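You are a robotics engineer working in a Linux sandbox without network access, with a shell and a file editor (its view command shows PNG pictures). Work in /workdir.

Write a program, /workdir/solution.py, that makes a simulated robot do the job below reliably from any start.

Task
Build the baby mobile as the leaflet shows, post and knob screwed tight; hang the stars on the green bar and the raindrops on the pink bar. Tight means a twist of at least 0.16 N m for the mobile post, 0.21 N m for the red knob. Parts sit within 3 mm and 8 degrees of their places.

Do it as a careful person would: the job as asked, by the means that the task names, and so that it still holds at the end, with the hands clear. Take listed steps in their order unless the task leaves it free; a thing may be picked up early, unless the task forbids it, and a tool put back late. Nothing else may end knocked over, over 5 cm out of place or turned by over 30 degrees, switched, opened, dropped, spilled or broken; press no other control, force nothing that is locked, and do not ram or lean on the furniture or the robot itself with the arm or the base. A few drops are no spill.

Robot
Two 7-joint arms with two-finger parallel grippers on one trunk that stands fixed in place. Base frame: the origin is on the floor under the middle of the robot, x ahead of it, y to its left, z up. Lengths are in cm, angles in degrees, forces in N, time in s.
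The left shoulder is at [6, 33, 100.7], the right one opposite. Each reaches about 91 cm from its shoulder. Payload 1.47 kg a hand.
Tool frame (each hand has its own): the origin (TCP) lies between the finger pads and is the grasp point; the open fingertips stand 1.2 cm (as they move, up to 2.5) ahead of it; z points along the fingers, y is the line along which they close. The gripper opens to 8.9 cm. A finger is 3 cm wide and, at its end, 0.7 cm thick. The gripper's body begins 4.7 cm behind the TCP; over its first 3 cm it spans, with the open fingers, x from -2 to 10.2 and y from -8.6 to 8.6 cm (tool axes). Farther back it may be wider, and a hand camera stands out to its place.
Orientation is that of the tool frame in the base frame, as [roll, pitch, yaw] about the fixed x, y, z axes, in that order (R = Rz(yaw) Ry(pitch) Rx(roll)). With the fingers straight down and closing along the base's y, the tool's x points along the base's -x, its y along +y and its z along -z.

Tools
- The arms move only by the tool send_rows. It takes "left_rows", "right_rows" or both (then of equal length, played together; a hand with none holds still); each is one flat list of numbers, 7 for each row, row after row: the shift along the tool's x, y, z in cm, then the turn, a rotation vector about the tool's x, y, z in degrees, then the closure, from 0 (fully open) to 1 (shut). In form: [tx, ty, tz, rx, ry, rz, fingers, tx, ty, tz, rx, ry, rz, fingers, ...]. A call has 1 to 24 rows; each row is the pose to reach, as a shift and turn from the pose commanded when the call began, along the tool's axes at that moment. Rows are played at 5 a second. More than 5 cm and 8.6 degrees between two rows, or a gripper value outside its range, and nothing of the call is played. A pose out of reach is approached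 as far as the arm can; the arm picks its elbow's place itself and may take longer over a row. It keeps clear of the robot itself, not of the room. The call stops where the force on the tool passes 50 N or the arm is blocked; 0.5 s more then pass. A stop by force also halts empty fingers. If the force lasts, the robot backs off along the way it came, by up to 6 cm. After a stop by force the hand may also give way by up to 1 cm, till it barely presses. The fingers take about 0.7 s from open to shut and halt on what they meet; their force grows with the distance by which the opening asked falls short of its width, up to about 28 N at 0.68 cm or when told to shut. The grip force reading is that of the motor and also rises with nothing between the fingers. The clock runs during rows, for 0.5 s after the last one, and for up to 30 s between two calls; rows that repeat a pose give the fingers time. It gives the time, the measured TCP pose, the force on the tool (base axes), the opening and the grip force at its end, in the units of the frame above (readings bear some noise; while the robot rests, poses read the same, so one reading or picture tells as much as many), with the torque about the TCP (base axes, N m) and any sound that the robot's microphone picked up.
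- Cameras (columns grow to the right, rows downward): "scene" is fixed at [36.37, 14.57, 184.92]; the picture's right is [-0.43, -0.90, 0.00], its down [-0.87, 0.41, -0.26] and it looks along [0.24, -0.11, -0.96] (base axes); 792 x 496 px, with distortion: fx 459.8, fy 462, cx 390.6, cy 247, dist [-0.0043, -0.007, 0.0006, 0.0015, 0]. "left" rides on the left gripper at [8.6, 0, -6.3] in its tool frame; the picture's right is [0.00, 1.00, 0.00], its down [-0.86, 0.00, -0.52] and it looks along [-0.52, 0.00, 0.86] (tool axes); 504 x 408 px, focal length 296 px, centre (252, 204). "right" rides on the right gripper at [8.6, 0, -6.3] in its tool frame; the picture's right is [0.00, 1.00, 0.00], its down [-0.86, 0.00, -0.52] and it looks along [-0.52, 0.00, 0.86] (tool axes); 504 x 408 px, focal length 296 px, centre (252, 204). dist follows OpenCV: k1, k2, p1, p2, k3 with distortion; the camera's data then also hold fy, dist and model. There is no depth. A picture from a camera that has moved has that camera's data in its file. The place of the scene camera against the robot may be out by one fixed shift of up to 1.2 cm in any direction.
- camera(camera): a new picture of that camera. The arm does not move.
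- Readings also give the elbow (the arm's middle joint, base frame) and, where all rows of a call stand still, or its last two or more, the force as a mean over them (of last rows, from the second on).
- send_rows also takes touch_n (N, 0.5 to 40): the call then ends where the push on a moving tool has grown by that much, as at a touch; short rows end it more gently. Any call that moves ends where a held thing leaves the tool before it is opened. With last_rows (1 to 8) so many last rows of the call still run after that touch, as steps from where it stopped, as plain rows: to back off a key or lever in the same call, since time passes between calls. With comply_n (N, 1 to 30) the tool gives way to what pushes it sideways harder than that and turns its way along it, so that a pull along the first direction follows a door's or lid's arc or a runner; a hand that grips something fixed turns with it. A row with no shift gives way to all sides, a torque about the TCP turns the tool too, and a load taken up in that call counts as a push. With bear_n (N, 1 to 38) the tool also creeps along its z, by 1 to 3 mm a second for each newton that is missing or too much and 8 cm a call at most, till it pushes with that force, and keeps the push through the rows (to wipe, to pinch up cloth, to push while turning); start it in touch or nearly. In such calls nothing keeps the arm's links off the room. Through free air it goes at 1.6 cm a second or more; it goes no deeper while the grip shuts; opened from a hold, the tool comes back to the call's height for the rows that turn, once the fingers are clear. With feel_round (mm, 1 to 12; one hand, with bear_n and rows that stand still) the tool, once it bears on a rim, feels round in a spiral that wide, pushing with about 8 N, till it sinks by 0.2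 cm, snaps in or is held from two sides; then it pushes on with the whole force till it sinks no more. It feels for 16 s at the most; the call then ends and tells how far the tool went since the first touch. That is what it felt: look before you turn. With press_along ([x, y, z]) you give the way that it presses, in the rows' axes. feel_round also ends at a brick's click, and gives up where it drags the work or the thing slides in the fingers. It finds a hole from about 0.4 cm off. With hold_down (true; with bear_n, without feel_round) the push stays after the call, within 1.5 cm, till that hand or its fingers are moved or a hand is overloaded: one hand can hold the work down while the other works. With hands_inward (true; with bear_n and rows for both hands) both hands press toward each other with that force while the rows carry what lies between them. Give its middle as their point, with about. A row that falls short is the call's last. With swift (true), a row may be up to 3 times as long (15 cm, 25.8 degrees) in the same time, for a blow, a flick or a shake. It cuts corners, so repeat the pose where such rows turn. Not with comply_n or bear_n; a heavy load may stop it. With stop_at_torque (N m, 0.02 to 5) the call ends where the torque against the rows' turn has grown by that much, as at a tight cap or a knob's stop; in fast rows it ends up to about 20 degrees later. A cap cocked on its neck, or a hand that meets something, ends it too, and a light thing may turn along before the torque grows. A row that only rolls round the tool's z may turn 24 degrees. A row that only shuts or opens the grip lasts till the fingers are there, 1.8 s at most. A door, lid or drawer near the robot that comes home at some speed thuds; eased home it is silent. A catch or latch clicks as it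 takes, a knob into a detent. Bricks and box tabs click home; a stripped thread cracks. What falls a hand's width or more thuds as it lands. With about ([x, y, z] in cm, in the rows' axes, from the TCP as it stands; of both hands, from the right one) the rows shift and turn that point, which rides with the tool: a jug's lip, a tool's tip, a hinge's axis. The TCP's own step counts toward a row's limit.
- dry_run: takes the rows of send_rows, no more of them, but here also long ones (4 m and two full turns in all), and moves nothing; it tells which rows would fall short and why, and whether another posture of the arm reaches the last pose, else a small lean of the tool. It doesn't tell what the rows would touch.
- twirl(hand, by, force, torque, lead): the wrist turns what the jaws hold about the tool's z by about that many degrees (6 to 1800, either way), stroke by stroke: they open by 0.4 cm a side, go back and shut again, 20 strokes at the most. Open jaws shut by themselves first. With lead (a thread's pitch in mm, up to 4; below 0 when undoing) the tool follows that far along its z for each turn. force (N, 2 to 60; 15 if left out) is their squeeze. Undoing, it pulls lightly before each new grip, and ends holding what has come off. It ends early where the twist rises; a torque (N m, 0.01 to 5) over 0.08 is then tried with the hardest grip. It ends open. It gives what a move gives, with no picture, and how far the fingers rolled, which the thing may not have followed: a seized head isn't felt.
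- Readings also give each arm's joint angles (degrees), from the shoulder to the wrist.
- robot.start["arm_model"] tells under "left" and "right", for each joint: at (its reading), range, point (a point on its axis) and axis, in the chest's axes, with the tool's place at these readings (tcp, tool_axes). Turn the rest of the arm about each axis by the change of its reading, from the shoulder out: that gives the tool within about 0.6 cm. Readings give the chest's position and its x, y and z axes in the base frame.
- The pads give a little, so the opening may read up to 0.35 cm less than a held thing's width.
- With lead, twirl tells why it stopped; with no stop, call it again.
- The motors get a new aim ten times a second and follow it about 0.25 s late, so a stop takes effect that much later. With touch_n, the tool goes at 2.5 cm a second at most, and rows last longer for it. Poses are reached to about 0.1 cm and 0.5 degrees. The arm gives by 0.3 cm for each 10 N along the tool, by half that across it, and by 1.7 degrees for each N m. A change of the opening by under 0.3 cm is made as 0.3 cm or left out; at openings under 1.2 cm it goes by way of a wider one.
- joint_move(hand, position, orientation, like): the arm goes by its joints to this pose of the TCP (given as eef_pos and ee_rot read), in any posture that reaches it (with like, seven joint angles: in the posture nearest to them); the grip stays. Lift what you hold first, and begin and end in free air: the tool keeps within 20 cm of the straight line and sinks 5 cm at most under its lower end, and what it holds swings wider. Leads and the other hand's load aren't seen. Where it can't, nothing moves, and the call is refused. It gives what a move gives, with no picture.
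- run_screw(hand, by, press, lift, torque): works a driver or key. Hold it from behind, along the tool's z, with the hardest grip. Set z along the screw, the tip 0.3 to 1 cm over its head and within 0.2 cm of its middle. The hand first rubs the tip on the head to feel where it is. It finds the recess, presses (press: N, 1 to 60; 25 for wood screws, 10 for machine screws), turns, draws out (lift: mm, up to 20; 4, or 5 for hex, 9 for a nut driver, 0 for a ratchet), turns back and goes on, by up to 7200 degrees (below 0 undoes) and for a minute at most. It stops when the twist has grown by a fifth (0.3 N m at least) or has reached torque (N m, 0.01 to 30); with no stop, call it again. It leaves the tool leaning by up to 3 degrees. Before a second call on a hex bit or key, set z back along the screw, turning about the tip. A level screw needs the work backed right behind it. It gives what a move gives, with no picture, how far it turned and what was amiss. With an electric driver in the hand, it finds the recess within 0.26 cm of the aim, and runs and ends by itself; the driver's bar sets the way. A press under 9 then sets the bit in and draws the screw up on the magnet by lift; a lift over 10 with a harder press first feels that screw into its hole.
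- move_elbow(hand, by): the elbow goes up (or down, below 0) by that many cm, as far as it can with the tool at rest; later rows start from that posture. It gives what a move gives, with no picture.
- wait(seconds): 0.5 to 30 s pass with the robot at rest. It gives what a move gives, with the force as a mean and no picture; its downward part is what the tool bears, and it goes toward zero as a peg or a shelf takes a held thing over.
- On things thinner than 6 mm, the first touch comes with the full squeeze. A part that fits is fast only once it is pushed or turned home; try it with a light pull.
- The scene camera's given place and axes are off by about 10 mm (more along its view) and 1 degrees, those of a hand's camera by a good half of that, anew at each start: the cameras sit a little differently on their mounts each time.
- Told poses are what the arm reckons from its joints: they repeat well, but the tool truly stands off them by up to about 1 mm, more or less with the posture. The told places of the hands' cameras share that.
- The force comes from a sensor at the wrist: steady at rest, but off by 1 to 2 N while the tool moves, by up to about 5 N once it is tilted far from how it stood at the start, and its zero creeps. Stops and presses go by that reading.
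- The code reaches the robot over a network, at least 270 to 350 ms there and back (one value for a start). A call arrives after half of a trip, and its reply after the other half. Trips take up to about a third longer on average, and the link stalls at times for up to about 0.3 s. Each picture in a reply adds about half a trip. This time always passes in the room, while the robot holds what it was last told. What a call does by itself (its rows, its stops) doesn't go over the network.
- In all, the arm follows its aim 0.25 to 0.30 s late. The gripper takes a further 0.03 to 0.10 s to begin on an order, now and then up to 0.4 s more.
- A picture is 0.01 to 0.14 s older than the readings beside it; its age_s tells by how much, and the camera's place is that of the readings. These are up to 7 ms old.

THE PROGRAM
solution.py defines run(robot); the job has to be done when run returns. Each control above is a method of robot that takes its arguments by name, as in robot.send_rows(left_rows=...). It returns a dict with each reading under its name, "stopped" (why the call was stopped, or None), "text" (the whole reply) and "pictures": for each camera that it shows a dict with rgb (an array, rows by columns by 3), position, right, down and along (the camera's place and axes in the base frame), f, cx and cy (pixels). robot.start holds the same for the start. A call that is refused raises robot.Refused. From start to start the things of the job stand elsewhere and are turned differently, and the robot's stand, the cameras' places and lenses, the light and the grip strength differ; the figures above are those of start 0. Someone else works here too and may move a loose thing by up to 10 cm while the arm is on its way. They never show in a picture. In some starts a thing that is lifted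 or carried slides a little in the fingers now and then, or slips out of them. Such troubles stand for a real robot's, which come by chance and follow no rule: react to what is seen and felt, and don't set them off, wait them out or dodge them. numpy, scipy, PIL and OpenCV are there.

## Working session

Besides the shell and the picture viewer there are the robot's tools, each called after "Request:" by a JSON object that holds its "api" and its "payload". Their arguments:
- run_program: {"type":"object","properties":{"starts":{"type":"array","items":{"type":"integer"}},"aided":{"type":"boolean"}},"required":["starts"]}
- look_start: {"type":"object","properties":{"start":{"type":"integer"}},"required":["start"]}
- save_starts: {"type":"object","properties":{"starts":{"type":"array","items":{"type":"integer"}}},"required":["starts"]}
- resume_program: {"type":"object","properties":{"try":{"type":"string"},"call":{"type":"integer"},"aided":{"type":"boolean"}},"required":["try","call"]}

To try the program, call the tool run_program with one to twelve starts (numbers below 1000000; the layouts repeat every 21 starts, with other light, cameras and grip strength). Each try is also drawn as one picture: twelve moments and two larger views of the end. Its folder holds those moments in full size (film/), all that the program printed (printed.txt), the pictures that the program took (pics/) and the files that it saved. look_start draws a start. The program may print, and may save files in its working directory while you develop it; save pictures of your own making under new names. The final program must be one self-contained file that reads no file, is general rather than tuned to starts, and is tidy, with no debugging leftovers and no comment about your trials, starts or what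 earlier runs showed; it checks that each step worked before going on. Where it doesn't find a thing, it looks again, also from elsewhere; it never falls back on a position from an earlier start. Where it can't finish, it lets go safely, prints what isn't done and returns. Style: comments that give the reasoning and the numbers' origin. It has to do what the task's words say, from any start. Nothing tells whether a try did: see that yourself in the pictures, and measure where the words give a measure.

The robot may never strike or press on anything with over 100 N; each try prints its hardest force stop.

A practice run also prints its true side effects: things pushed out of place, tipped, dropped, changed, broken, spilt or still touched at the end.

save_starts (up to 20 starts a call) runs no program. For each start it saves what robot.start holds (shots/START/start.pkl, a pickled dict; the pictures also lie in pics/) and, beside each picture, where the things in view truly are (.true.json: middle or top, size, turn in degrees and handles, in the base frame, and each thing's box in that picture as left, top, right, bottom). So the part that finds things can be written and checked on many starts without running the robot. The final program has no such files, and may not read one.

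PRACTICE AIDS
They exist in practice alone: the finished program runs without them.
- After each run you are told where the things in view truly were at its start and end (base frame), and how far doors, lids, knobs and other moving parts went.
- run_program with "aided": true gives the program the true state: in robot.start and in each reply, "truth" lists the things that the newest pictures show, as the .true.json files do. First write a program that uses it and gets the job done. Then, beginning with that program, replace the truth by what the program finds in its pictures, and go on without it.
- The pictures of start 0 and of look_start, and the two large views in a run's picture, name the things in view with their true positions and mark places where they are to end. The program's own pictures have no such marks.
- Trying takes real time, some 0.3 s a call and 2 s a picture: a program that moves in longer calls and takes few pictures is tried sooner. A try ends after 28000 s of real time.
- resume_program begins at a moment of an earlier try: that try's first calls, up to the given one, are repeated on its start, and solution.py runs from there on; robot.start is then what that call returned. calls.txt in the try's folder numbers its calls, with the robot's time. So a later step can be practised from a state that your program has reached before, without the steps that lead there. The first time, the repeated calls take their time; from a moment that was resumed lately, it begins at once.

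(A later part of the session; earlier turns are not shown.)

Request:
{"api": "run_program", "payload": {"starts": [105,107,109,110,112,116,117,119,123,124,125], "aided": true}}

```text
start 105: the program ran to its end; ended at 1938 s after 1159 calls; force stops 0; side effects: none; picture: runs/032_start105/film.png
truly, at the start (base frame, cm): mobile foot middle [58.6, 2.3, 75.9], turned 176.0 degrees; mobile drum middle [71.7, 17.8, 75.5], turned -98.0 degrees; green cross bar middle [54.0, 29.3, 74.8], turned -88.0 degrees; pink cross bar middle [60.5, 26.8, 74.8], turned 86.0 degrees; wooden star middle [58.9, -13.0, 74.8], turned -85.0 degrees; wooden star middle [76.2, -25.4, 74.8], turned -123.0 degrees; wooden raindrop middle [59.2, -24.9, 74.8], turned -118.0 degrees; wooden raindrop middle [79.2, -13.8, 74.8], turned -83.0 degrees; mobile post middle [69.1, 28.0, 76.1], turned 175.0 degrees; red knob middle [73.4, 2.8, 75.4], turned 120.0 degrees
truly, at the end (base frame, cm): mobile foot middle [59.4, 3.5, 75.9], turned 26.0 degrees; mobile drum middle [59.4, 3.5, 94.9], turned 85.0 degrees; green cross bar middle [59.4, 3.5, 97.2], turned -178.0 degrees; pink cross bar middle [59.4, 3.5, 97.2], turned -88.0 degrees; wooden star middle [70.8, 3.8, 93.9], turned 92.0 degrees; wooden star middle [48.0, 3.0, 93.9], turned -88.0 degrees; wooden raindrop middle [59.1, 14.8, 93.4], turned -178.0 degrees; wooden raindrop middle [59.7, -7.9, 93.4], turned 2.0 degrees; mobile post middle [59.4, 3.5, 87.8], turned 0.0 degrees; red knob middle [59.4, 3.5, 99.4], turned 74.0 degrees

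start 107: the program ran to its end; ended at 1948 s after 985 calls; force stops 0; side effects: none; picture: runs/032_start107/film.png
truly, at the start (base frame, cm): mobile foot middle [67.9, -6.7, 75.9], turned -178.0 degrees; mobile drum middle [85.4, 18.3, 75.5], turned -22.0 degrees; green cross bar middle [64.1, 29.7, 74.8], turned 94.0 degrees; pink cross bar middle [70.2, 21.0, 74.8], turned -90.0 degrees; wooden star middle [68.1, -22.3, 74.8], turned -84.0 degrees; wooden star middle [81.6, -32.7, 74.8], turned -98.0 degrees; wooden raindrop middle [68.1, -32.7, 74.8], turned -95.0 degrees; wooden raindrop middle [80.6, -22.5, 74.8], turned -81.0 degrees; mobile post middle [60.9, 7.8, 75.2], turned 138.0 degrees; red knob middle [74.9, 31.2, 75.4], turned 174.0 degrees
truly, at the end (base frame, cm): mobile foot middle [66.3, 22.4, 75.9], turned 180.0 degrees; mobile drum middle [66.3, 22.5, 94.9], turned -81.0 degrees; green cross bar middle [66.3, 22.5, 97.2], turned 169.0 degrees; pink cross bar middle [67.5, 49.9, 74.8], turned 30.0 degrees; wooden star middle [68.1, -22.3, 74.8], turned -84.0 degrees; wooden star middle [81.6, -32.7, 74.8], turned -98.0 degrees; wooden raindrop middle [68.1, -32.7, 74.8], turned -95.0 degrees; wooden raindrop middle [80.6, -22.5, 74.8], turned -81.0 degrees; mobile post middle [66.3, 22.4, 87.8], turned -163.0 degrees; red knob middle [74.9, 31.2, 75.4], turned 174.0 degrees

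start 109: the program ran to its end; ended at 5179 s after 2701 calls; force stops 0; side effects: none; picture: runs/032_start109/film.png
truly, at the start (base frame, cm): mobile foot middle [63.3, -7.3, 75.9], turned 106.0 degrees; mobile drum middle [80.1, 20.3, 75.5], turned -78.0 degrees; green cross bar middle [59.3, 19.0, 74.8], turned -89.0 degrees; pink cross bar middle [65.2, 21.0, 74.8], turned -90.0 degrees; wooden star middle [62.3, -23.3, 74.8], turned -89.0 degrees; wooden star middle [80.3, -36.8, 74.8], turned -77.0 degrees; wooden raindrop middle [67.1, -34.6, 74.8], turned -115.0 degrees; wooden raindrop middle [75.9, -21.6, 74.8], turned -106.0 degrees; mobile post middle [71.7, 15.6, 75.6], turned -102.0 degrees; red knob middle [79.2, 0.3, 75.4], turned 50.0 degrees
truly, at the end (base frame, cm): 
solution.py:2297: UserWarning: Gimbal lock detected. Setting third angle to zero since it is not possible to uniquely determine all angles.
  if after: after(self, r, *a, **k)

start 110: the program ran to its end; ended at 1523 s after 853 calls; force stops 0; side effects: none; picture: runs/032_start110/film.png
truly, at the start (base frame, cm): mobile foot middle [60.7, 3.0, 75.9], turned 74.0 degrees; mobile drum middle [71.7, 32.6, 75.5], turned 161.0 degrees; green cross bar middle [52.6, 33.3, 74.8], turned -97.0 degrees; pink cross bar middle [61.0, 34.5, 74.8], turned 92.0 degrees; wooden star middle [57.2, -13.1, 74.8], turned -53.0 degrees; wooden star middle [72.9, -24.7, 74.8], turned -109.0 degrees; wooden raindrop middle [58.8, -25.7, 74.8], turned -63.0 degrees; wooden raindrop middle [70.0, -12.2, 74.8], turned -97.0 degrees; mobile post middle [89.7, 19.5, 75.6], turned -74.0 degrees; red knob middle [74.4, 22.5, 75.4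], turned -139.0 degrees
truly, at the end (base frame, cm): mobile foot middle [61.1, 1.9, 75.9], turned -84.0 degrees; mobile drum middle [61.1, 1.9, 94.9], turned -34.0 degrees; green cross bar middle [61.1, 1.9, 97.2], turned 15.0 degrees; pink cross bar middle [61.1, 1.9, 97.2], turned 105.0 degrees; wooden star middle [50.1, -1.0, 93.9], turned -75.0 degrees; wooden star middle [72.1, 5.0, 93.9], turned 105.0 degrees; wooden raindrop middle [58.2, 13.1, 93.4], turned -165.0 degrees; wooden raindrop middle [63.9, -9.1, 93.4], turned 15.0 degrees; mobile post middle [61.1, 1.9, 87.8], turned 6.0 degrees; red knob middle [61.1, 1.9, 99.4], turned 122.0 degrees

start 112: the program ran to its end; ended at 1641 s after 925 calls; force stops 0; side effects: none; picture: runs/032_start112/film.png
truly, at the start (base frame, cm): mobile foot middle [70.6, -4.0, 75.9], turned 3.0 degrees; mobile drum middle [75.5, 23.2, 75.5], turned 100.0 degrees; green cross bar middle [51.4, 25.6, 74.8], turned -86.0 degrees; pink cross bar middle [59.0, 33.6, 74.8], turned 101.0 degrees; wooden star middle [57.0, -23.5, 74.8], turned -117.0 degrees; wooden star middle [72.1, -30.8, 74.8], turned -84.0 degrees; wooden raindrop middle [54.9, -36.4, 74.8], turned -97.0 degrees; wooden raindrop middle [71.8, -19.9, 74.8], turned -88.0 degrees; mobile post middle [56.0, -1.0, 75.6], turned -69.0 degrees; red knob middle [68.1, 19.7, 75.4], turned -138.0 degrees
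truly, at the end (base frame, cm): mobile foot middle [57.4, -0.2, 75.9], turned -93.0 degrees; mobile drum middle [57.5, -0.2, 94.9], turned -22.0 degrees; green cross bar middle [57.5, -0.1, 97.2], turned -159.0 degrees; pink cross bar middle [57.4, -0.1, 97.2], turned 111.0 degrees; wooden star middle [47.0, -4.2, 93.9], turned -69.0 degrees; wooden star middle [68.0, 4.0, 93.9], turned 111.0 degrees; wooden raindrop middle [53.3, 10.6, 93.4], turned -159.0 degrees; wooden raindrop middle [61.5, -10.8, 93.4], turned 21.0 degrees; mobile post middle [57.4, -0.2, 87.8], turned 14.0 degrees; red knob middle [57.4, -0.2, 99.4], turned -141.0 degrees

start 116: the program ran to its end; ended at 1752 s after 974 calls; force stops 0; side effects: none; picture: runs/032_start116/film.png
truly, at the start (base frame, cm): mobile foot middle [65.9, -6.5, 75.9], turned -28.0 degrees; mobile drum middle [68.2, 24.9, 75.5], turned 176.0 degrees; green cross bar middle [52.6, 15.8, 74.8], turned 90.0 degrees; pink cross bar middle [60.2, 25.9, 74.8], turned -95.0 degrees; wooden star middle [59.2, -22.4, 74.8], turned -105.0 degrees; wooden star middle [73.5, -32.4, 74.8], turned -111.0 degrees; wooden raindrop middle [59.5, -34.6, 74.8], turned -108.0 degrees; wooden raindrop middle [73.3, -23.0, 74.8], turned -94.0 degrees; mobile post middle [88.0, 1.3, 75.6], turned -79.0 degrees; red knob middle [79.3, 15.0, 75.4], turned -119.0 degrees
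truly, at the end (base frame, cm): mobile foot middle [57.7, -1.3, 75.9], turned -165.0 degrees; mobile drum middle [57.6, -1.2, 94.9], turned 4.0 degrees; green cross bar middle [57.6, -1.2, 97.2], turned 13.0 degrees; pink cross bar middle [57.6, -1.2, 97.2], turned -78.0 degrees; wooden star middle [46.4, -3.7, 93.9], turned -77.0 degrees; wooden star middle [68.8, 1.4, 93.9], turned 103.0 degrees; wooden raindrop middle [55.2, 9.8, 93.4], turned -167.0 degrees; wooden raindrop middle [60.1, -12.4, 93.4], turned 12.0 degrees; mobile post middle [57.7, -1.3, 87.8], turned -32.0 degrees; red knob middle [57.7, -1.3, 99.4], turned -63.0 degrees

start 117: the program ran to its end; ended at 1677 s after 970 calls; force stops 0; side effects: none; picture: runs/032_start117/film.png
truly, at the start (base frame, cm): mobile foot middle [79.6, 1.6, 75.9], turned 10.0 degrees; mobile drum middle [72.9, 25.8, 75.5], turned -157.0 degrees; green cross bar middle [59.0, 26.0, 74.8], turned -90.0 degrees; pink cross bar middle [65.2, 26.0, 74.8], turned -90.0 degrees; wooden star middle [63.1, -17.3, 74.8], turned -84.0 degrees; wooden star middle [76.6, -27.7, 74.8], turned -98.0 degrees; wooden raindrop middle [63.1, -27.7, 74.8], turned -95.0 degrees; wooden raindrop middle [75.6, -17.5, 74.8], turned -81.0 degrees; mobile post middle [56.4, 7.0, 75.6], turned -73.0 degrees; red knob middle [71.5, 35.5, 75.4], turned -136.0 degrees
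truly, at the end (base frame, cm): mobile foot middle [65.5, 14.0, 75.9], turned -131.0 degrees; mobile drum middle [65.5, 14.0, 94.9], turned 36.0 degrees; green cross bar middle [65.5, 14.0, 97.2], turned 170.0 degrees; pink cross bar middle [65.5, 14.0, 97.2], turned -100.0 degrees; wooden star middle [54.7, 16.0, 93.9], turned -100.0 degrees; wooden star middle [76.7, 12.1, 93.9], turned 80.0 degrees; wooden raindrop middle [67.6, 25.3, 93.4], turned 170.0 degrees; wooden raindrop middle [63.5, 2.6, 93.4], turned -10.0 degrees; mobile post middle [65.5, 14.0, 87.8], turned 24.0 degrees; red knob middle [65.5, 14.0, 99.4], turned 171.0 degrees

start 119: the program ran to its end; ended at 1983 s after 1054 calls; force stops 0; side effects: none; picture: runs/032_start119/film.png
truly, at the start (base frame, cm): mobile foot middle [66.3, -8.8, 75.9], turned -73.0 degrees; mobile drum middle [84.1, -18.5, 75.5], turned 48.0 degrees; green cross bar middle [57.0, 22.0, 74.8], turned -89.0 degrees; pink cross bar middle [80.7, 5.7, 74.8], turned -8.0 degrees; wooden star middle [58.2, -28.3, 74.8], turned -83.0 degrees; wooden star middle [71.2, -40.5, 74.8], turned -95.0 degrees; wooden raindrop middle [59.8, -42.0, 74.8], turned -71.0 degrees; wooden raindrop middle [78.7, -28.6, 74.8], turned -113.0 degrees; mobile post middle [50.7, -12.8, 75.6], turned -98.0 degrees; red knob middle [71.9, 20.1, 75.4], turned 97.0 degrees
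truly, at the end (base frame, cm): mobile foot middle [57.5, -0.2, 75.9], turned 180.0 degrees; mobile drum middle [57.5, -0.2, 94.9], turned -114.0 degrees; green cross bar middle [57.5, -0.2, 97.2], turned -156.0 degrees; pink cross bar middle [57.5, -0.2, 97.2], turned -66.0 degrees; wooden star middle [47.0, -4.9, 93.9], turned -66.0 degrees; wooden star middle [67.7, 4.5, 93.9], turned 114.0 degrees; wooden raindrop middle [52.9, 10.2, 93.4], turned -156.0 degrees; wooden raindrop middle [62.0, -10.6, 93.4], turned 24.0 degrees; mobile post middle [57.5, -0.2, 87.8], turned -135.0 degrees; red knob middle [57.5, -0.2, 99.4], turned 86.0 degrees
solution.py:2297: UserWarning: Gimbal lock detected. Setting third angle to zero since it is not possible to uniquely determine all angles.
  if after: after(self, r, *a, **k)

start 123: the program ran to its end; ended at 1688 s after 954 calls; force stops 0; side effects: none; picture: runs/032_start123/film.png
truly, at the start (base frame, cm): mobile foot middle [63.8, 2.1, 75.9], turned -5.0 degrees; mobile drum middle [68.1, 32.7, 75.5], turned 36.0 degrees; green cross bar middle [51.6, 25.4, 74.8], turned 90.0 degrees; pink cross bar middle [58.4, 31.3, 74.8], turned -99.0 degrees; wooden star middle [54.5, -14.0, 74.8], turned -80.0 degrees; wooden star middle [78.7, -23.3, 74.8], turned -127.0 degrees; wooden raindrop middle [58.6, -22.5, 74.8], turned -84.0 degrees; wooden raindrop middle [74.8, -10.8, 74.8], turned -86.0 degrees; mobile post middle [88.4, 8.8, 75.6], turned -64.0 degrees; red knob middle [76.5, 17.7, 75.4], turned 135.0 degrees
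truly, at the end (base frame, cm): mobile foot middle [60.9, 1.9, 75.9], turned -166.0 degrees; mobile drum middle [60.9, 1.9, 94.9], turned -153.0 degrees; green cross bar middle [60.9, 1.9, 97.2], turned 21.0 degrees; pink cross bar middle [60.9, 1.9, 97.2], turned -69.0 degrees; wooden star middle [50.3, -2.1, 93.9], turned -68.0 degrees; wooden star middle [71.5, 6.1, 93.9], turned 112.0 degrees; wooden raindrop middle [56.7, 12.7, 93.4], turned -160.0 degrees; wooden raindrop middle [65.0, -8.7, 93.4], turned 21.0 degrees; mobile post middle [60.9, 1.9, 87.8], turned -22.0 degrees; red knob middle [60.9, 1.9, 99.4], turned 60.0 degrees
solution.py:2297: UserWarning: Gimbal lock detected. Setting third angle to zero since it is not possible to uniquely determine all angles.
  if after: after(self, r, *a, **k)

start 124: the program ran to its end; ended at 1485 s after 836 calls; force stops 0; side effects: none; picture: runs/032_start124/film.png
truly, at the start (base frame, cm): mobile foot middle [69.0, 0.5, 75.9], turned 179.0 degrees; mobile drum middle [73.9, 31.2, 75.5], turned 25.0 degrees; green cross bar middle [54.0, 31.0, 74.8], turned -90.0 degrees; pink cross bar middle [59.8, 38.0, 74.8], turned 87.0 degrees; wooden star middle [58.1, -12.3, 74.8], turned -84.0 degrees; wooden star middle [71.6, -22.7, 74.8], turned -98.0 degrees; wooden raindrop middle [58.1, -22.7, 74.8], turned -95.0 degrees; wooden raindrop middle [70.6, -12.5, 74.8], turned -81.0 degrees; mobile post middle [53.2, 4.4, 75.6], turned -133.0 degrees; red knob middle [83.3, 10.8, 75.4], turned 24.0 degrees
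truly, at the end (base frame, cm): mobile foot middle [59.9, 4.2, 75.9], turned -143.0 degrees; mobile drum middle [59.8, 4.1, 94.9], turned 38.0 degrees; green cross bar middle [59.8, 4.2, 97.2], turned -168.0 degrees; pink cross bar middle [59.8, 4.2, 97.2], turned -79.0 degrees; wooden star middle [48.8, 1.9, 93.9], turned -78.0 degrees; wooden star middle [70.9, 6.6, 93.9], turned 102.0 degrees; wooden raindrop middle [57.7, 15.3, 93.4], turned -169.0 degrees; wooden raindrop middle [62.0, -7.0, 93.4], turned 11.0 degrees; mobile post middle [59.9, 4.2, 87.8], turned -147.0 degrees; red knob middle [59.9, 4.2, 99.4], turned 87.0 degrees

start 125: the program ran to its end; ended at 1753 s after 952 calls; force stops 0; side effects: none; picture: runs/032_start125/film.png
truly, at the start (base frame, cm): mobile foot middle [67.3, -0.8, 75.9], turned -72.0 degrees; mobile drum middle [82.4, 13.1, 75.5], turned -160.0 degrees; green cross bar middle [54.0, 26.0, 74.8], turned -90.0 degrees; pink cross bar middle [61.8, 33.8, 74.8], turned 83.0 degrees; wooden star middle [58.1, -17.3, 74.8], turned -84.0 degrees; wooden star middle [71.6, -27.7, 74.8], turned -98.0 degrees; wooden raindrop middle [58.1, -27.7, 74.8], turned -95.0 degrees; wooden raindrop middle [70.6, -17.5, 74.8], turned -81.0 degrees; mobile post middle [51.2, 7.7, 75.6], turned 96.0 degrees; red knob middle [72.6, 24.2, 75.4], turned 80.0 degrees
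truly, at the end (base frame, cm): mobile foot middle [61.6, 6.4, 75.9], turned 125.0 degrees; mobile drum middle [61.5, 6.4, 94.9], turned -27.0 degrees; green cross bar middle [61.5, 6.4, 97.2], turned -162.0 degrees; pink cross bar middle [61.5, 6.5, 97.2], turned 106.0 degrees; wooden star middle [50.5, 3.0, 93.9], turned -73.0 degrees; wooden star middle [72.3, 9.9, 93.9], turned 107.0 degrees; wooden raindrop middle [58.4, 17.3, 93.4], turned -164.0 degrees; wooden raindrop middle [64.7, -4.5, 93.4], turned 16.0 degrees; mobile post middle [61.6, 6.4, 87.8], turned 30.0 degrees; red knob middle [61.6, 6.4, 99.4], turned 125.0 degrees
```

```bash
cd /workdir; for s in 105 107 109 110 112 116 117 119 123 124 125; do echo "== $s"; grep -E "TROUBLE|Not done|Traceback|REFUSED" runs/032_start$s/log.txt | cut -c1-190; done
```

```text
== 105
[57 145s] TROUBLE the knob cannot be taken as planned < take < move_aside < clear_away < make_room
[610 1042s] TROUBLE the knob catches on the post < lower < start_thread < screw
== 107
[471 884s] TROUBLE the pink bar catches on the post < lower < stack
[531 1024s] TROUBLE the pink bar catches on the post < lower < stack
[623 1200s] TROUBLE the mobile is not where it was < sight_mobile < bring < stack
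[634 1215s] TROUBLE the mobile is not where it was < sight_mobile < bring < stack
[645 1230s] TROUBLE the mobile is not where it was < sight_mobile < bring < stack
[754 1461s] TROUBLE the pink bar catches on the post < lower < stack
[809 1589s] TROUBLE the pink bar catches on the post < lower < stack
[869 1728s] TROUBLE the pink bar catches on the post < lower < stack
[963 1904s] TROUBLE the mobile is not where it was < sight_mobile < bring < stack
[974 1920s] TROUBLE the mobile is not where it was < sight_mobile < bring < stack
Not done: stacking the pink bar, screwing the knob tight, hanging the first star, hanging the second star, hanging the first raindrop, hanging the second raindrop, the last check.
== 109
[186 401s] TROUBLE the knob slipped out of the fingers < send < feel < set_down < move_aside < clear_away < make_room
[421 800s] TROUBLE the pink bar slipped out of the fingers < send < play < travel < go < bring < stack
[721 1400s] TROUBLE there is no way to hold the pink bar < fetch < stack
[1030 2018s] TROUBLE there is no way to hold the pink bar < fetch < stack
[1319 2562s] TROUBLE there is no way to hold the pink bar < fetch < stack
[1455 2824s] TROUBLE the pink bar slipped out of the fingers < send < play < line < take < move_aside < fetch < stack
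[1565 3041s] TROUBLE the pink bar slipped out of the fingers < send < play < line < take < move_aside < fetch < stack
[1866 3595s] TROUBLE there is no way to hold the pink bar < fetch < stack
[2098 4027s] TROUBLE the pink bar slipped out of the fingers < send < play < line < take < move_aside < fetch < stack
[2409 4620s] TROUBLE there is no way to hold the pink bar < fetch < stack
[2698 5170s] TROUBLE there is no way to hold the pink bar < fetch < stack
Not done: stacking the pink bar, screwing the knob tight, hanging the first star, hanging the second star, hanging the first raindrop, hanging the second raindrop, the last check.
== 110
== 112
[71 165s] TROUBLE the post slipped out of the fingers < send < play < travel < go < set_down < move_aside < clear_away < place_foot
[587 1035s] TROUBLE the star slipped out of the fingers < send < play < travel < go < set_down < move_aside < fetch < hang
[771 1366s] TROUBLE the raindrop slipped out of the fingers < send < play < line < take < fetch < hang
== 116
[404 781s] TROUBLE the pink bar catches on the post < lower < stack
== 117
== 119
[431 849s] TROUBLE the pink bar catches on the post < lower < stack
[681 1265s] TROUBLE the star slipped out of the fingers < send < play < travel < go < bring < hang
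[713 1331s] TROUBLE the star slipped out of the fingers < send < play < travel < go < bring < hang
== 123
[143 316s] TROUBLE the post slipped out of the fingers < send < play < line < take < move_aside < fetch < start_thread < screw
== 124
== 125
[321 628s] TROUBLE the drum catches on the post < lower < stack
```

View /workdir/runs/032_start109/film.png

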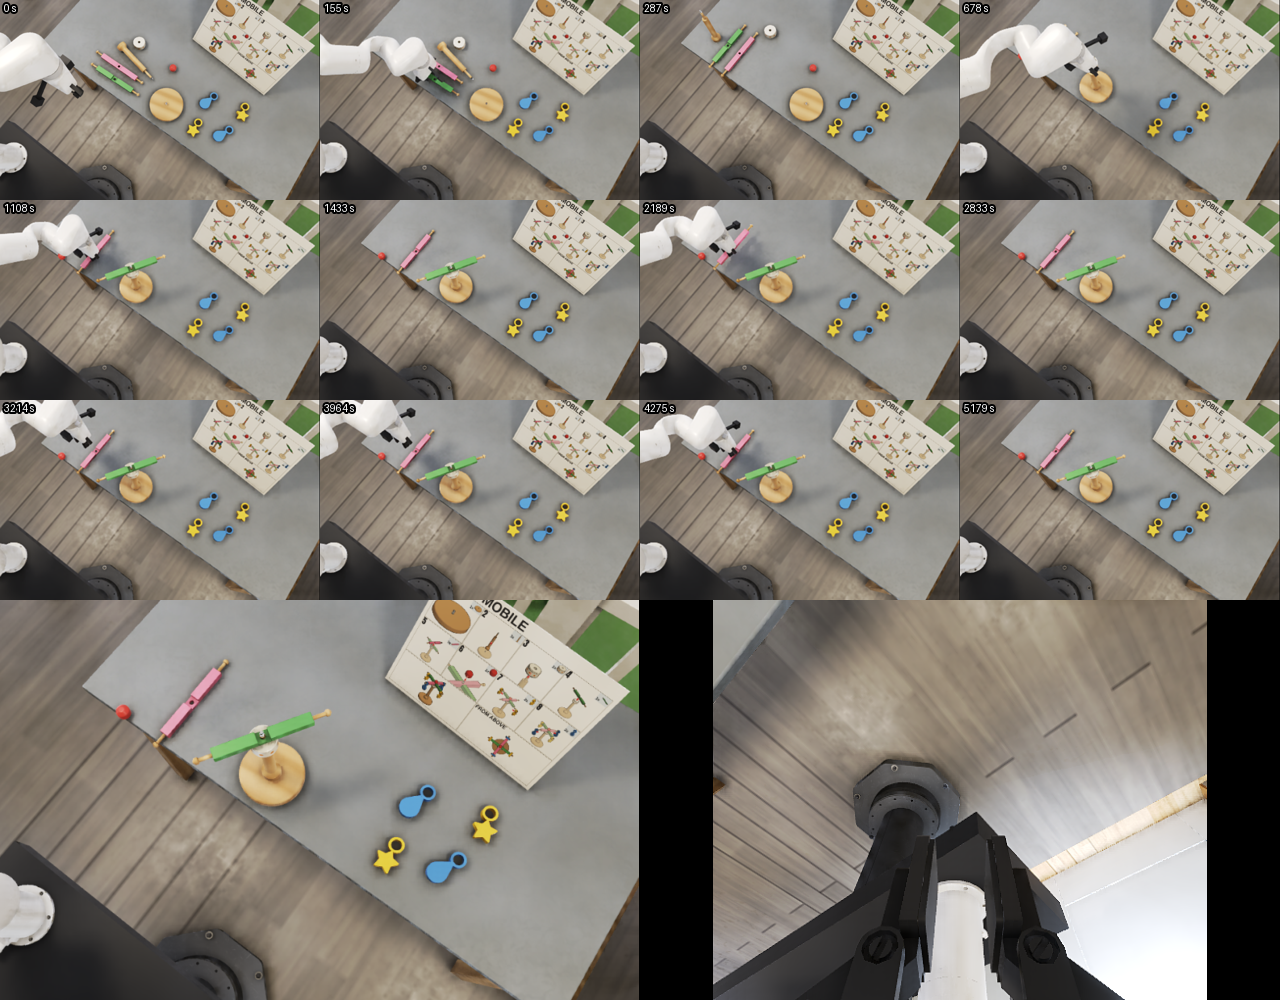

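View /workdir/runs/032_start107/film.png

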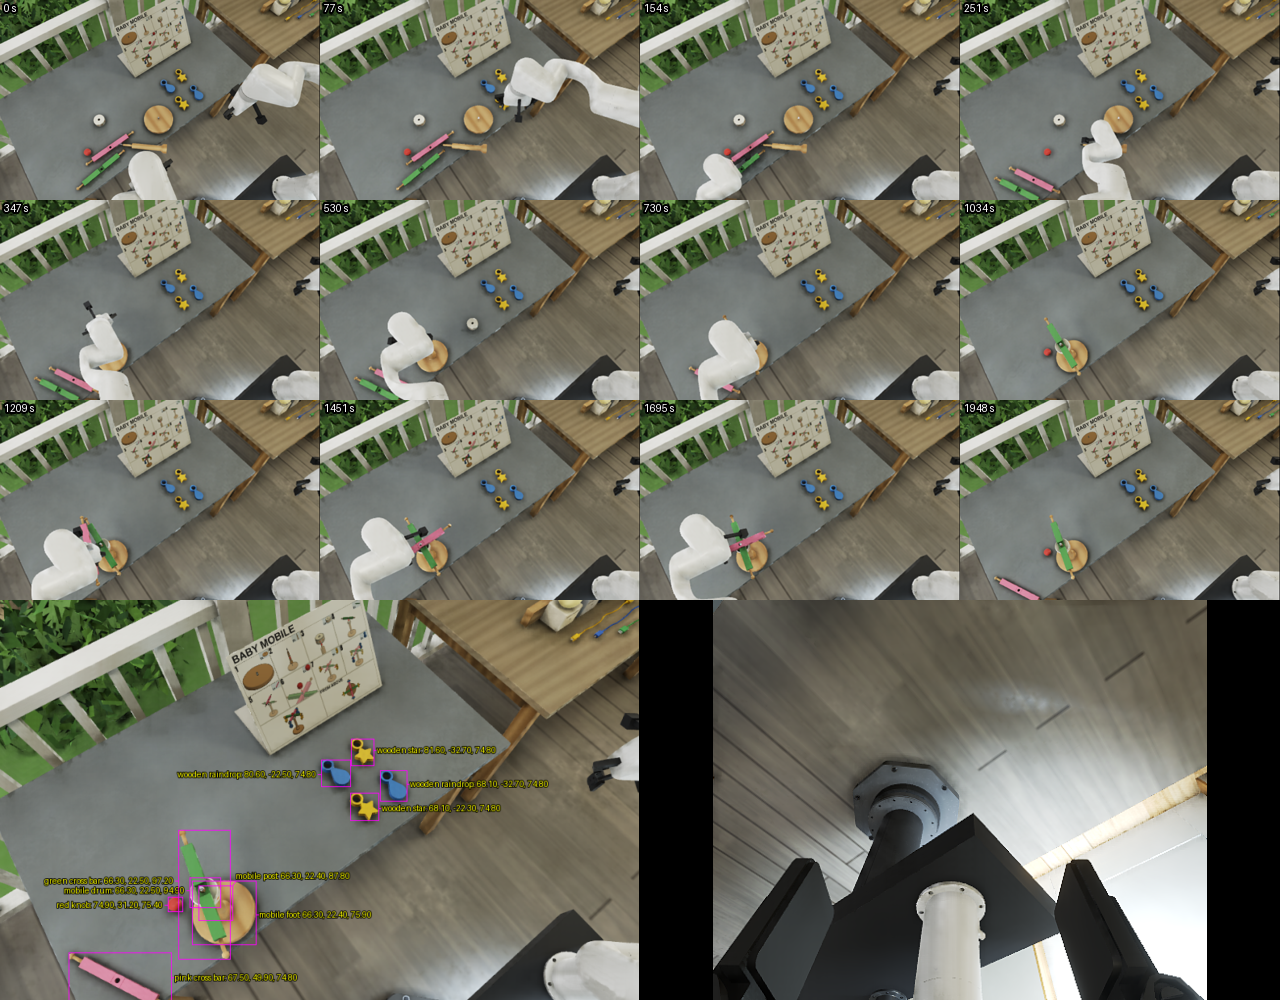

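```bash
cd /workdir; W=200 w/L 032_start107 380 660
```

```text
[382] grip left True 2.40/2.4 28.4 [62.62 47.03 76.91] [179.9 -0.2 30.4] F [-0.3 -0.4 0.4]
[387] green bar 0.94 n 157 [5.71 0.01 2.06] [179.8 -0.2 -0.2] held err [0.01 0.01 0.09] ty -149.0 tt 0
[387] in hand [5.77 0. 2.04] [180. -0.2 -0.] first [5.73 -0.01 1.99] [-179.9 0. -0.2] err [0.06 0.05 0.11] ty -149.0 tt 0
[387] fetched left goal tool [60.57 22.5 99.22] [180. -0.2 -0.8] in hand [5.77 0. 2.04] [180. -0.2 -0.]
[387] bring left 
[393] green bar 0.95 n 159 [5.71 0.01 2.07] [-179.7 -0.3 0.] held err [-0.05 0.06 0.01] ty 179.0 tt 0
[393] in hand [5.77 0. 2.04] [180. -0.2 -0.] first [5.73 -0.01 1.99] [-179.9 0. -0.2] err [0.01 0.06 0.05] ty 179.0 tt 0
[393] mobile [66.37 22.44 73.96] [0. 0. -1.3] err [0.07 0.04 -0.09] ty 180.0 tt 0
[393] lower left green bar 
[398] send {touch_n: 2.5} stopped in row 23 (left hand): the force on the to [60.6 22.56 99.24] [-179.9 -0.3 -1.1] F [-0.3 -0.4 0.7] T [0.05 0. -0.01] h=0.03
[402] misfit green bar [-0.01 0.02 -0.09] [-0. 0.6 -0.5] err [-0.03 0.04 -0.] ty 179.0 tt 0
[402] === STEP 7 stack pink bar
[402] take left pink bar 
[405] pink bar 0.97 n 184 [67.56 42.49 74.85] [0. -0.2 -150.] err [0.06 -0.01 0.05] ty 30.0 tt 0
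[408] pink bar 0.98 n 376 [67.64 42.55 74.92] [0. -0.4 -150.] err [0.14 0.05 0.13] ty 30.0 tt 0
[414] grip left True 2.40/2.4 28.1 [62.57 39.67 76.92] [-179.9 0.3 29.6] F [0.1 -0.3 0.]
[419] pink bar 0.95 n 154 [5.72 -0.01 1.89] [179.6 -0.8 179.9] held err [-0. 0.02 0.2] ty 30.0 tt 0
[419] in hand [5.84 0. 1.97] [180. 0.1 180.] first [5.73 -0.01 1.89] [179.8 -0.8 179.9] err [0.1 0.07 0.13] ty 30.0 tt 0
[419] fetched left goal tool [66.48 28.27 99.16] [-180. -0.1 -91.1] in hand [5.84 0. 1.97] [180. 0.1 180.]
[419] bring left 
[425] pink bar 0.96 n 149 [5.71 -0. 1.93] [180. -0.9 -180.] held err [0.01 0.08 0.14] ty -91.0 tt 0
[425] in hand [5.84 0. 1.97] [180. 0.1 180.] first [5.73 -0.01 1.89] [179.8 -0.8 179.9] err [0.01 -0.05 0.1] ty -91.0 tt 0
[425] mobile [66.35 22.47 73.97] [0. 0. -1.1] err [0.05 0.07 -0.08] ty 180.0 tt 0
[425] lower left pink bar 
[430] send {touch_n: 2.5} stopped in row 4 (left hand): the force on the too [66.56 28.26 100.77] [180. -0.2 -91.1] F [0.1 -0.1 1.3] T [-0.04 0. -0.02] h=1.62
[435] send {touch_n: 2.5} stopped in row 4 (left hand): the force on the too [66.41 28.32 100.79] [179.9 -0.1 -91.2] F [0. -0.3 1.2] T [-0.03 0.01 0.] h=1.63
[440] send {touch_n: 2.5} stopped in row 4 (left hand): the force on the too [66.52 28.18 100.68] [-179.7 -0.4 -91.2] F [-0.1 -0.3 -0.4] T [0.05 0. -0.02] h=1.55
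[444] send {touch_n: 2.5} stopped in row 8 (left hand): the force on the too [66.54 28.42 101.18] [-179.8 -0.1 -91.2] F [-0.1 -0.1 0.8] T [0. 0.02 -0.03] h=2.02
[449] send {touch_n: 2.5} stopped in row 4 (left hand): the force on the too [66.33 28.32 100.75] [179.9 -0.5 -91.2] F [0. -0.4 0.6] T [0.01 0.02 -0.03] h=1.64
[454] send {touch_n: 2.5} stopped in row 10 (left hand): the force on the to [66.58 28.27 99.99] [-180. -0.4 -91.3] F [-0.2 -0.4 0.7] T [0.05 -0.01 -0.03] h=0.86
[456] send {touch_n: 2.5} stopped in row 3 (left hand): the force on the too [66.62 28.13 100.06] [180. 0.3 -91.] F [0. -0.2 0.5] T [0.01 -0.01 -0.03] h=0.86
[458] send {touch_n: 2.5} stopped in row 4 (left hand): the force on the too [66.57 28.23 99.81] [179.9 -0.2 -91.] F [-0.6 -0.6 0.7] T [0. 0.02 -0.06] h=0.66
[460] send {touch_n: 2.5} stopped in row 3 (left hand): the force on the too [66.59 28.22 99.79] [179.9 -0.3 -91.4] F [-0.8 -0.6 0.4] T [0. 0. -0.04] h=0.65
[462] send {touch_n: 2.5} stopped in row 3 (left hand): the force on the too [66.55 28.21 99.83] [-180. 0.1 -90.8] F [-1.2 -0.2 0.5] T [-0.01 0.04 -0.08] h=0.65
[464] send {touch_n: 2.5} stopped in row 3 (left hand): the force on the too [66.6 28.24 99.8] [-179.8 -0.3 -91.3] F [-0.9 -0.2 0.4] T [0.01 0.03 -0.07] h=0.66
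[466] send {touch_n: 2.5} stopped in row 3 (left hand): the force on the too [66.56 28.21 99.83] [179.8 0.1 -90.8] F [-0.9 -0.2 0.5] T [-0.01 0.04 -0.07] h=0.65
[468] send {touch_n: 2.5} stopped in row 3 (left hand): the force on the too [66.6 28.28 99.78] [-180. -0.4 -91.4] F [-0.4 -0.4 0.2] T [0.03 0.07 -0.05] h=0.65
[470] send {touch_n: 2.5} stopped in row 4 (left hand): the force on the too [66.62 28.21 99.83] [-179.5 -0.1 -91.5] F [-1.3 0.2 0.3] T [-0.01 0.05 -0.09] h=0.67
[471] TROUBLE the pink bar catches on the post < lower < stack
[472] === STEP 7 stack pink bar
[472] move_aside pink bar 
[472] set_down left 
[475] pink bar 0.97 n 151 [5.71 0.01 1.89] [-180. -1. 180.] held err [0.03 0.07 0.25] ty 30.0 tt 0
[475] in hand [5.84 0. 1.97] [180. 0.1 180.] first [5.73 -0.01 1.89] [179.8 -0.8 179.9] err [0.13 0.14 0.18] ty 30.0 tt 0
[477] send {touch_n: 3.0} stopped in row 9 (left hand): the force on the too [62.51 44.57 76.94] [-179.8 0.1 29.8] F [-0.1 -0.4 0.4] T [0.02 0.06 -0.03] h=-22.24
[481] pink bar 0.95 n 183 [67.43 47.38 74.88] [0. 0. -150.3] err [0.03 0.08 0.09] ty 30.0 tt 0
[481] take left pink bar 
[484] pink bar 0.97 n 173 [67.46 47.43 74.85] [0. -0.2 -150.4] err [0.06 0.13 0.06] ty 30.0 tt 0
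[487] pink bar 0.97 n 357 [67.51 47.45 74.92] [0. -0.4 -150.3] err [0.11 0.15 0.13] ty 30.0 tt 0
[493] grip left True 2.40/2.4 28.5 [62.52 44.54 76.91] [-179.7 0.4 29.7] F [0. -0.2 0.1]
[498] pink bar 0.97 n 154 [5.73 -0. 1.88] [-179.6 -1. 179.8] held err [0.03 -0. 0.18] ty 30.0 tt 0
[498] in hand [5.79 0. 1.95] [180. -0. 180.] first [5.73 -0.01 1.87] [-179.8 -1. 179.8] err [0.09 0.03 0.11] ty 30.0 tt 0
[498] fetched left goal tool [66.46 28.26 99.15] [180. 0. -91.1] in hand [5.79 0. 1.95] [180. -0. 180.]
[498] bring left 
[504] pink bar 0.96 n 150 [5.71 0. 1.91] [-179.7 -1. 180.] held err [0.03 0.03 0.18] ty -91.0 tt 1
[504] in hand [5.79 0. 1.95] [180. -0. 180.] first [5.73 -0.01 1.87] [-179.8 -1. 179.8] err [0.03 -0.05 0.14] ty -91.0 tt 1
[504] mobile [66.39 22.5 73.98] [0. 0. -1.4] err [0.09 0.1 -0.07] ty 180.0 tt 0
[504] lower left pink bar 
[509] send {touch_n: 2.5} stopped in row 3 (left hand): the force on the too [66.54 28.34 100.75] [179.7 -0.1 -91.5] F [-0.2 -0.4 1.] T [0. 0. -0.01] h=1.61
[514] send {touch_n: 2.5} stopped in row 9 (left hand): the force on the too [66.49 28.31 100.02] [-179.9 0.3 -91.] F [-0.1 -0.4 1.1] T [-0.02 -0.01 -0.03] h=0.84
[516] send {touch_n: 2.5} stopped in row 3 (left hand): the force on the too [66.51 28.35 99.95] [179.8 -0.2 -91.7] F [0.4 -1. 1.] T [-0.02 -0.01 0.02] h=0.82
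[518] send {touch_n: 2.5} stopped in row 4 (left hand): the force on the too [66.5 28.35 99.94] [-179.9 -0.2 -91.4] F [0.1 -0.7 0.5] T [0.01 0.02 -0.01] h=0.81
[520] send {touch_n: 2.5} stopped in row 4 (left hand): the force on the too [66.52 28.28 99.85] [-179.9 0.3 -91.1] F [-0.4 -1.6 0.4] T [-0.03 0.01 -0.02] h=0.67
[522] send {touch_n: 2.5} stopped in row 3 (left hand): the force on the too [66.44 28.3 99.81] [179.9 -0.2 -91.7] F [-0.6 -1.7 0.4] T [-0.03 0.02 -0.03] h=0.68
[524] send {touch_n: 2.5} stopped in row 4 (left hand): the force on the too [66.51 28.32 99.78] [-179.9 -0.2 -91.2] F [0. -3.2 0.8] T [-0.03 0.03 0.] h=0.65
[526] send {touch_n: 2.5} stopped in row 4 (left hand): the force on the too [66.46 28.31 99.85] [179.8 0.4 -91.4] F [0.3 -3.3 1.1] T [-0.09 0.01 0.01] h=0.66
[528] send {touch_n: 2.5} stopped in row 3 (left hand): the force on the too [66.47 28.37 99.79] [-179.7 -0.4 -91.3] F [0.3 -3.2 1.] T [-0.05 0.03 0.01] h=0.68
[530] send {touch_n: 2.5} stopped in row 5 (left hand): the force on the too [66.43 28.29 99.83] [-179.9 0.3 -91.1] F [0.9 -2.6 1.] T [-0.09 0.01 0.05] h=0.65
[531] TROUBLE the pink bar catches on the post < lower < stack
[532] === STEP 7 stack pink bar
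[532] find foot
[543] foot None
[550] foot None
[557] foot None
[563] foot None
[569] foot None
[575] foot None
[581] foot None
[587] foot 0.92 n 96 [65.87 23.23 73.98] [-0. 0.1 74.2] err [-0.43 0.83 -0.07] ty 180.0 tt 0
[587] move_aside pink bar 
[587] set_down left 
[592] pink bar 0.92 n 145 [5.72 0.01 1.89] [-179.7 -1. -180.] held err [0.03 0.06 0.09] ty 60.0 tt 1
[592] in hand [5.79 0. 1.95] [180. -0. 180.] first [5.73 -0.01 1.87] [-179.8 -1. 179.8] err [0.06 0.13 0.04] ty 60.0 tt 1
[594] send {touch_n: 3.0} stopped in row 10 (left hand): the force on the to [62.11 44.96 76.87] [-179.9 0.3 60.2] F [-0.1 -0.4 0.9] T [-0.02 0.05 -0.02] h=-22.31
[598] pink bar 0.93 n 181 [64.97 49.97 74.87] [0. -0.1 -119.9] err [0.07 0.07 0.07] ty 60.0 tt 0
[598] take left pink bar 
[601] pink bar 0.97 n 182 [64.96 49.98 74.83] [0. -0. -119.8] err [0.06 0.08 0.04] ty 60.0 tt 0
[604] pink bar 0.96 n 355 [64.99 49.99 74.88] [0. 0. -119.8] err [0.09 0.09 0.08] ty 60.0 tt 0
[610] grip left True 2.40/2.4 27.8 [62.1 45. 76.9] [179.7 0.2 60.2] F [-0.2 -0.4 0.2]
[615] pink bar 0.93 n 143 [5.7 0.01 1.94] [180. -0.8 -179.9] held err [0.01 0.08 0.12] ty 60.0 tt 0
[615] in hand [5.77 0. 2.] [180. -0.2 180.] first [5.71 0.01 1.92] [180. -0.8 -179.9] err [0.03 0.15 0.05] ty 60.0 tt 0
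[615] fetched left goal tool [60.33 24.8 99.23] [180. 0.2 -15.8] in hand [5.77 0. 2.] [180. -0.2 180.]
[615] bring left 
[623] pink bar 0.94 n 148 [5.71 0. 1.9] [179.8 -0.9 -179.9] held err [0.09 0.03 0.18] ty -16.0 tt 1
[623] in hand [5.77 0. 2.] [180. -0.2 180.] first [5.71 0.01 1.92] [180. -0.8 -179.9] err [0.14 0.02 0.07] ty -16.0 tt 1
[623] foot None
[623] TROUBLE the mobile is not where it was < sight_mobile < bring < stack
[624] === STEP 7 stack pink bar
[626] pink bar 0.92 n 142 [5.69 0.01 1.94] [179.7 -0.8 -179.8] held err [0.04 0.03 0.2] ty -16.0 tt 1
[626] in hand [5.77 0. 2.] [180. -0.2 180.] first [5.71 0.01 1.92] [180. -0.8 -179.9] err [0.11 0.02 0.13] ty -16.0 tt 1
[626] fetched left goal tool [60.33 24.8 99.23] [180. 0.2 -15.8] in hand [5.77 0. 2.] [180. -0.2 180.]
[626] bring left 
[634] pink bar 0.94 n 148 [5.71 0. 1.9] [179.8 -0.9 -179.9] held err [-0. 0.03 0.19] ty -16.0 tt 0
[634] in hand [5.77 0. 2.] [180. -0.2 180.] first [5.71 0.01 1.92] [180. -0.8 -179.9] err [0.05 0.02 0.08] ty -16.0 tt 0
[634] foot None
[634] TROUBLE the mobile is not where it was < sight_mobile < bring < stack
[635] === STEP 7 stack pink bar
[637] pink bar 0.93 n 144 [5.7 0. 1.93] [179.8 -0.8 -179.9] held err [0.08 0.05 0.19] ty -16.0 tt 0
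[637] in hand [5.77 0. 2.] [180. -0.2 180.] first [5.71 0.01 1.92] [180. -0.8 -179.9] err [0.15 0.04 0.12] ty -16.0 tt 0
[637] fetched left goal tool [60.33 24.8 99.23] [180. 0.2 -15.8] in hand [5.77 0. 2.] [180. -0.2 180.]
[637] bring left 
[645] pink bar 0.93 n 145 [5.71 0. 1.91] [179.9 -0.8 -179.9] held err [0.02 0.06 0.16] ty -16.0 tt 0
[645] in hand [5.77 0. 2.] [180. -0.2 180.] first [5.71 0.01 1.92] [180. -0.8 -179.9] err [0.08 0.05 0.06] ty -16.0 tt 0
[645] foot None
[645] TROUBLE the mobile is not where it was < sight_mobile < bring < stack
[646] === STEP 7 stack pink bar
[646] find foot
[656] foot None
```

```bash
cd /workdir; W=200 w/L 032_start109 400 530; W=200 w/L 032_start109 160 215
```

```text
[403] misfit green bar [0.01 0.02 -0.07] [-0.5 -0.2 -1.1] err [0.01 0.1 -0.] ty -33.0 tt 0
[403] === STEP 7 stack pink bar
[403] take left pink bar 
[406] pink bar 0.96 n 167 [65.14 32.56 74.86] [0. 0.3 0.4] err [0.04 0.06 0.06] ty 1.0 tt 0
[409] pink bar 0.96 n 340 [65.18 32.55 74.93] [0. 0.3 0.4] err [0.08 0.05 0.14] ty 1.0 tt 0
[415] grip left True 2.42/2.4 27.7 [59.33 32.57 76.97] [180. 0.3 0.6] F [-0.1 0. -0.2]
[420] pink bar 0.95 n 130 [5.8 0.02 1.93] [-179.9 1. 0.3] held err [-0.02 0.11 0.24] ty 0.0 tt 0
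[420] in hand [5.86 0. 2.01] [180. 0. -0.] first [5.8 0.02 1.91] [-179.9 1. 0.2] err [0.05 0.13 0.17] ty 0.0 tt 0
[420] fetched left goal tool [58.84 3.87 99.21] [180. 0. 57.3] in hand [5.86 0. 2.01] [180. 0. -0.]
[420] bring left 
[421] TROUBLE the pink bar slipped out of the fingers < send < play < travel < go < bring < stack
[423] === STEP 7 stack pink bar
[423] find pink bar
[432] pink bar 0.96 n 495 [65.52 29.76 74.89] [-179.8 -0.1 -166.8] err [0.02 0.16 0.09] ty 13.0 tt 180
[432] move_aside pink bar 
[432] take left pink bar 
[436] pink bar 0.96 n 199 [65.57 29.72 74.87] [180. -0.3 -166.9] err [0.07 0.12 0.07] ty 13.0 tt 180
[439] pink bar 0.97 n 394 [65.54 29.73 74.94] [-180. 0.1 -166.8] err [0.04 0.13 0.14] ty 13.0 tt 180
[445] grip left True 2.42/2.4 28.0 [62.17 28.88 76.95] [-179.6 0. 12.8] F [-0.3 -0.2 -0.5]
[448] set_down left 
[451] pink bar 0.95 n 122 [3.43 -0. 2.04] [0.7 -0.5 -179.9] held err [-0.07 0.09 0.1] ty 1.0 tt 179
[451] in hand [3.47 0. 2.01] [0. -0.1 -180.] first [3.47 -0.01 1.98] [0.2 0.1 180.] err [-0.02 0.09 0.12] ty 1.0 tt 179
[453] send {touch_n: 3.0} stopped in row 11 (left hand): the force on the to [61.53 35.01 76.98] [-180. 0. 0.] F [-0.6 -0.3 0.3] T [0.05 0.02 -0.01] h=-22.23
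[457] pink bar 0.97 n 199 [64.96 35.02 74.9] [180. 0.1 179.9] err [-0.04 0.12 0.09] ty 0.0 tt 180
[457] move_aside pink bar 
[457] take left pink bar 
[460] pink bar 0.95 n 196 [64.98 35.02 74.86] [180. -0.2 179.9] err [-0.02 0.12 0.06] ty 0.0 tt 180
[463] pink bar 0.97 n 395 [64.98 35.02 74.93] [180. 0.2 179.9] err [-0.02 0.12 0.12] ty 0.0 tt 180
[469] grip left True 2.42/2.4 27.9 [61.56 35.07 76.88] [179.9 -0.5 0.] F [-0.3 -0.3 -0.2]
[472] set_down left 
[475] pink bar 0.95 n 118 [3.39 0.01 1.98] [-0.1 0.2 -179.8] held err [-0.02 0.06 0.16] ty 0.0 tt 179
[475] in hand [3.4 0. 1.98] [0. 0.3 -180.] first [3.41 0.01 1.93] [-0.3 0.7 -179.8] err [-0. 0.07 0.15] ty 0.0 tt 179
[477] send {touch_n: 3.0} stopped in row 11 (left hand): the force on the to [61.58 35.03 76.89] [179.8 -0.5 0.] F [-0.8 -0.2 0.1] T [0.04 -0.15 -0.02] h=-22.26
[481] pink bar 0.96 n 199 [64.97 35.04 74.89] [180. 0.2 179.8] err [-0.03 0.14 0.08] ty 0.0 tt 180
[481] move_aside pink bar 
[481] take left pink bar 
[484] pink bar 0.95 n 193 [65.01 35.03 74.86] [180. -0.1 179.9] err [0.01 0.13 0.06] ty 0.0 tt 180
[487] pink bar 0.97 n 396 [65.01 35.03 74.92] [180. 0.2 179.9] err [0.01 0.13 0.12] ty 0.0 tt 180
[493] grip left True 2.42/2.4 27.4 [61.62 35.1 77.] [179.6 -0.3 0.1] F [-0.7 -0.2 1.9]
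[496] set_down left 
[499] pink bar 0.95 n 122 [3.38 0.01 2.08] [0.2 -0.2 -179.8] held err [0.03 0.03 0.09] ty 0.0 tt 179
[499] in hand [3.38 0. 2.09] [0. 0.1 -180.] first [3.41 0.01 2.04] [-0.1 0.2 -179.8] err [0.03 0.04 0.08] ty 0.0 tt 179
[501] send {touch_n: 3.0} stopped in row 11 (left hand): the force on the to [61.66 34.96 76.97] [179.9 -0.2 0.] F [0.1 0.1 -0.2] T [-0.01 -0.06 0.] h=-22.31
[505] pink bar 0.96 n 201 [65.01 34.96 74.89] [180. 0.2 179.9] err [0.01 0.06 0.09] ty 0.0 tt 180
[505] move_aside pink bar 
[505] take left pink bar 
[508] pink bar 0.98 n 201 [65.04 34.97 74.87] [180. -0.2 179.8] err [0.04 0.07 0.06] ty 0.0 tt 180
[511] pink bar 0.98 n 401 [65.04 34.96 74.94] [180. 0.1 179.8] err [0.04 0.06 0.13] ty 0.0 tt 180
[517] grip left True 2.42/2.4 27.7 [61.62 35.08 76.89] [179.9 -0.5 0.] F [-0.3 -0.3 -0.2]
[520] set_down left 
[523] pink bar 0.95 n 117 [3.38 0.02 1.98] [0.3 0.2 -179.6] held err [-0. 0.07 0.1] ty 0.0 tt 180
[523] in hand [3.4 0. 1.98] [0. 0.4 -180.] first [3.41 0.02 1.93] [-0.1 0.7 -179.6] err [0.02 0.09 0.1] ty 0.0 tt 180
[525] send {touch_n: 3.0} stopped in row 10 (left hand): the force on the to [61.69 34.98 76.93] [-179.9 -0.3 0.] F [-0.7 -0.3 0.6] T [0.08 -0.16 -0.01] h=-22.23
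[529] pink bar 0.97 n 198 [65.1 35. 74.89] [180. 0.2 179.9] err [-0. 0.1 0.08] ty 0.0 tt 180
[529] move_aside pink bar 
[529] take left pink bar 
[162] foot 0.93 n 193 [61.9 8.9 74.02] [0. 0.1 0.7] err [0. 0. -0.03] ty 104.0 tt 0
[162] === STEP 3 make_room 
[162] clear_away knob 
[162] move_aside knob 
[162] take left knob 
[168] knob 0.78 n 46 [79.18 0.4 75.41] [-0. -0. 3.2] err [-0.02 0.1 0.] ty 50.0 tt 0
[171] knob 0.92 n 96 [79.22 0.36 75.39] [-0. -0.1 3.1] err [0.02 0.06 -0.02] ty 50.0 tt 0
[177] grip left True 3.11/3.2 28.1 [78.16 0.33 77.18] [179.9 -30. 3.] F [-0.3 -0.3 -0.4]
[180] set_down left 
[185] knob False sup 0.10 n 4 [-1.07 0.01 2.01] [-179.9 -29.7 0.] held err [5.79 9.5 4.51] ty -42.0 tt 0
[185] in hand [0.02 -0. 2.08] [180. -29.9 0.] first [-0.04 -0. 2.14] [179.9 -30.5 -0.] err [6.28 8.66 4.99] ty -42.0 tt 0
[186] TROUBLE the knob slipped out of the fingers < send < feel < set_down < move_aside < clear_away < make_room
[188] === STEP 3 make_room 
[188] === STEP 4 screw post 0.16
[188] start_thread post
[188] take left post 
[192] post 0.81 n 104 [65.13 47.43 74.] [0.2 0. -61.4] err [0. 0.11 -0.] ty 121.0 tt 0
[192] knob 0.83 n 27 [53.77 46.45 75.41] [-0. 0. -0.4] err [0.07 0.15 0.] ty -42.0 tt 0
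[195] post 0.86 n 265 [65.14 47.41 74.05] [0.2 0. -60.7] err [0. 0.08 0.05] ty 121.0 tt 0
[201] grip left True 2.48/2.5 27.9 [65.09 47.37 92.48] [-179.8 -0.1 14.3] F [0.1 -0.4 -0.3]
[206] post 0.90 n 147 [-0.01 0.06 18.48] [-180. 0.2 75.2] held err [-0.09 0.11 0.01] ty 121.0 tt 0
[206] in hand [0.03 -0. 18.43] [-179.9 0. 75.] first [-0. 0.06 18.5] [-179.9 0.2 75.1] err [-0.06 0.14 0.06] ty 121.0 tt 0
[206] fetched left goal tool [61.91 8.9 94.83] [180. 0.1 -14.3] in hand [0.03 -0. 18.43] [-179.9 0. 75.]
[206] bring left 
[212] post 0.90 n 81 [0.05 0.01 18.46] [-179.7 0.1 75.] held err [-0.02 0.07 0.04] ty -177.0 tt 0
[212] in hand [0.03 -0. 18.43] [-179.9 0. 75.] first [-0. 0.06 18.5] [-179.9 0.2 75.1] err [-0.01 0.09 0.07] ty -177.0 tt 0
[212] mobile [61.91 9.09 74.08] [0. 0. -0.6] err [0.01 0.19 0.03] ty 104.0 tt 0
[212] lower left post 0.90
```

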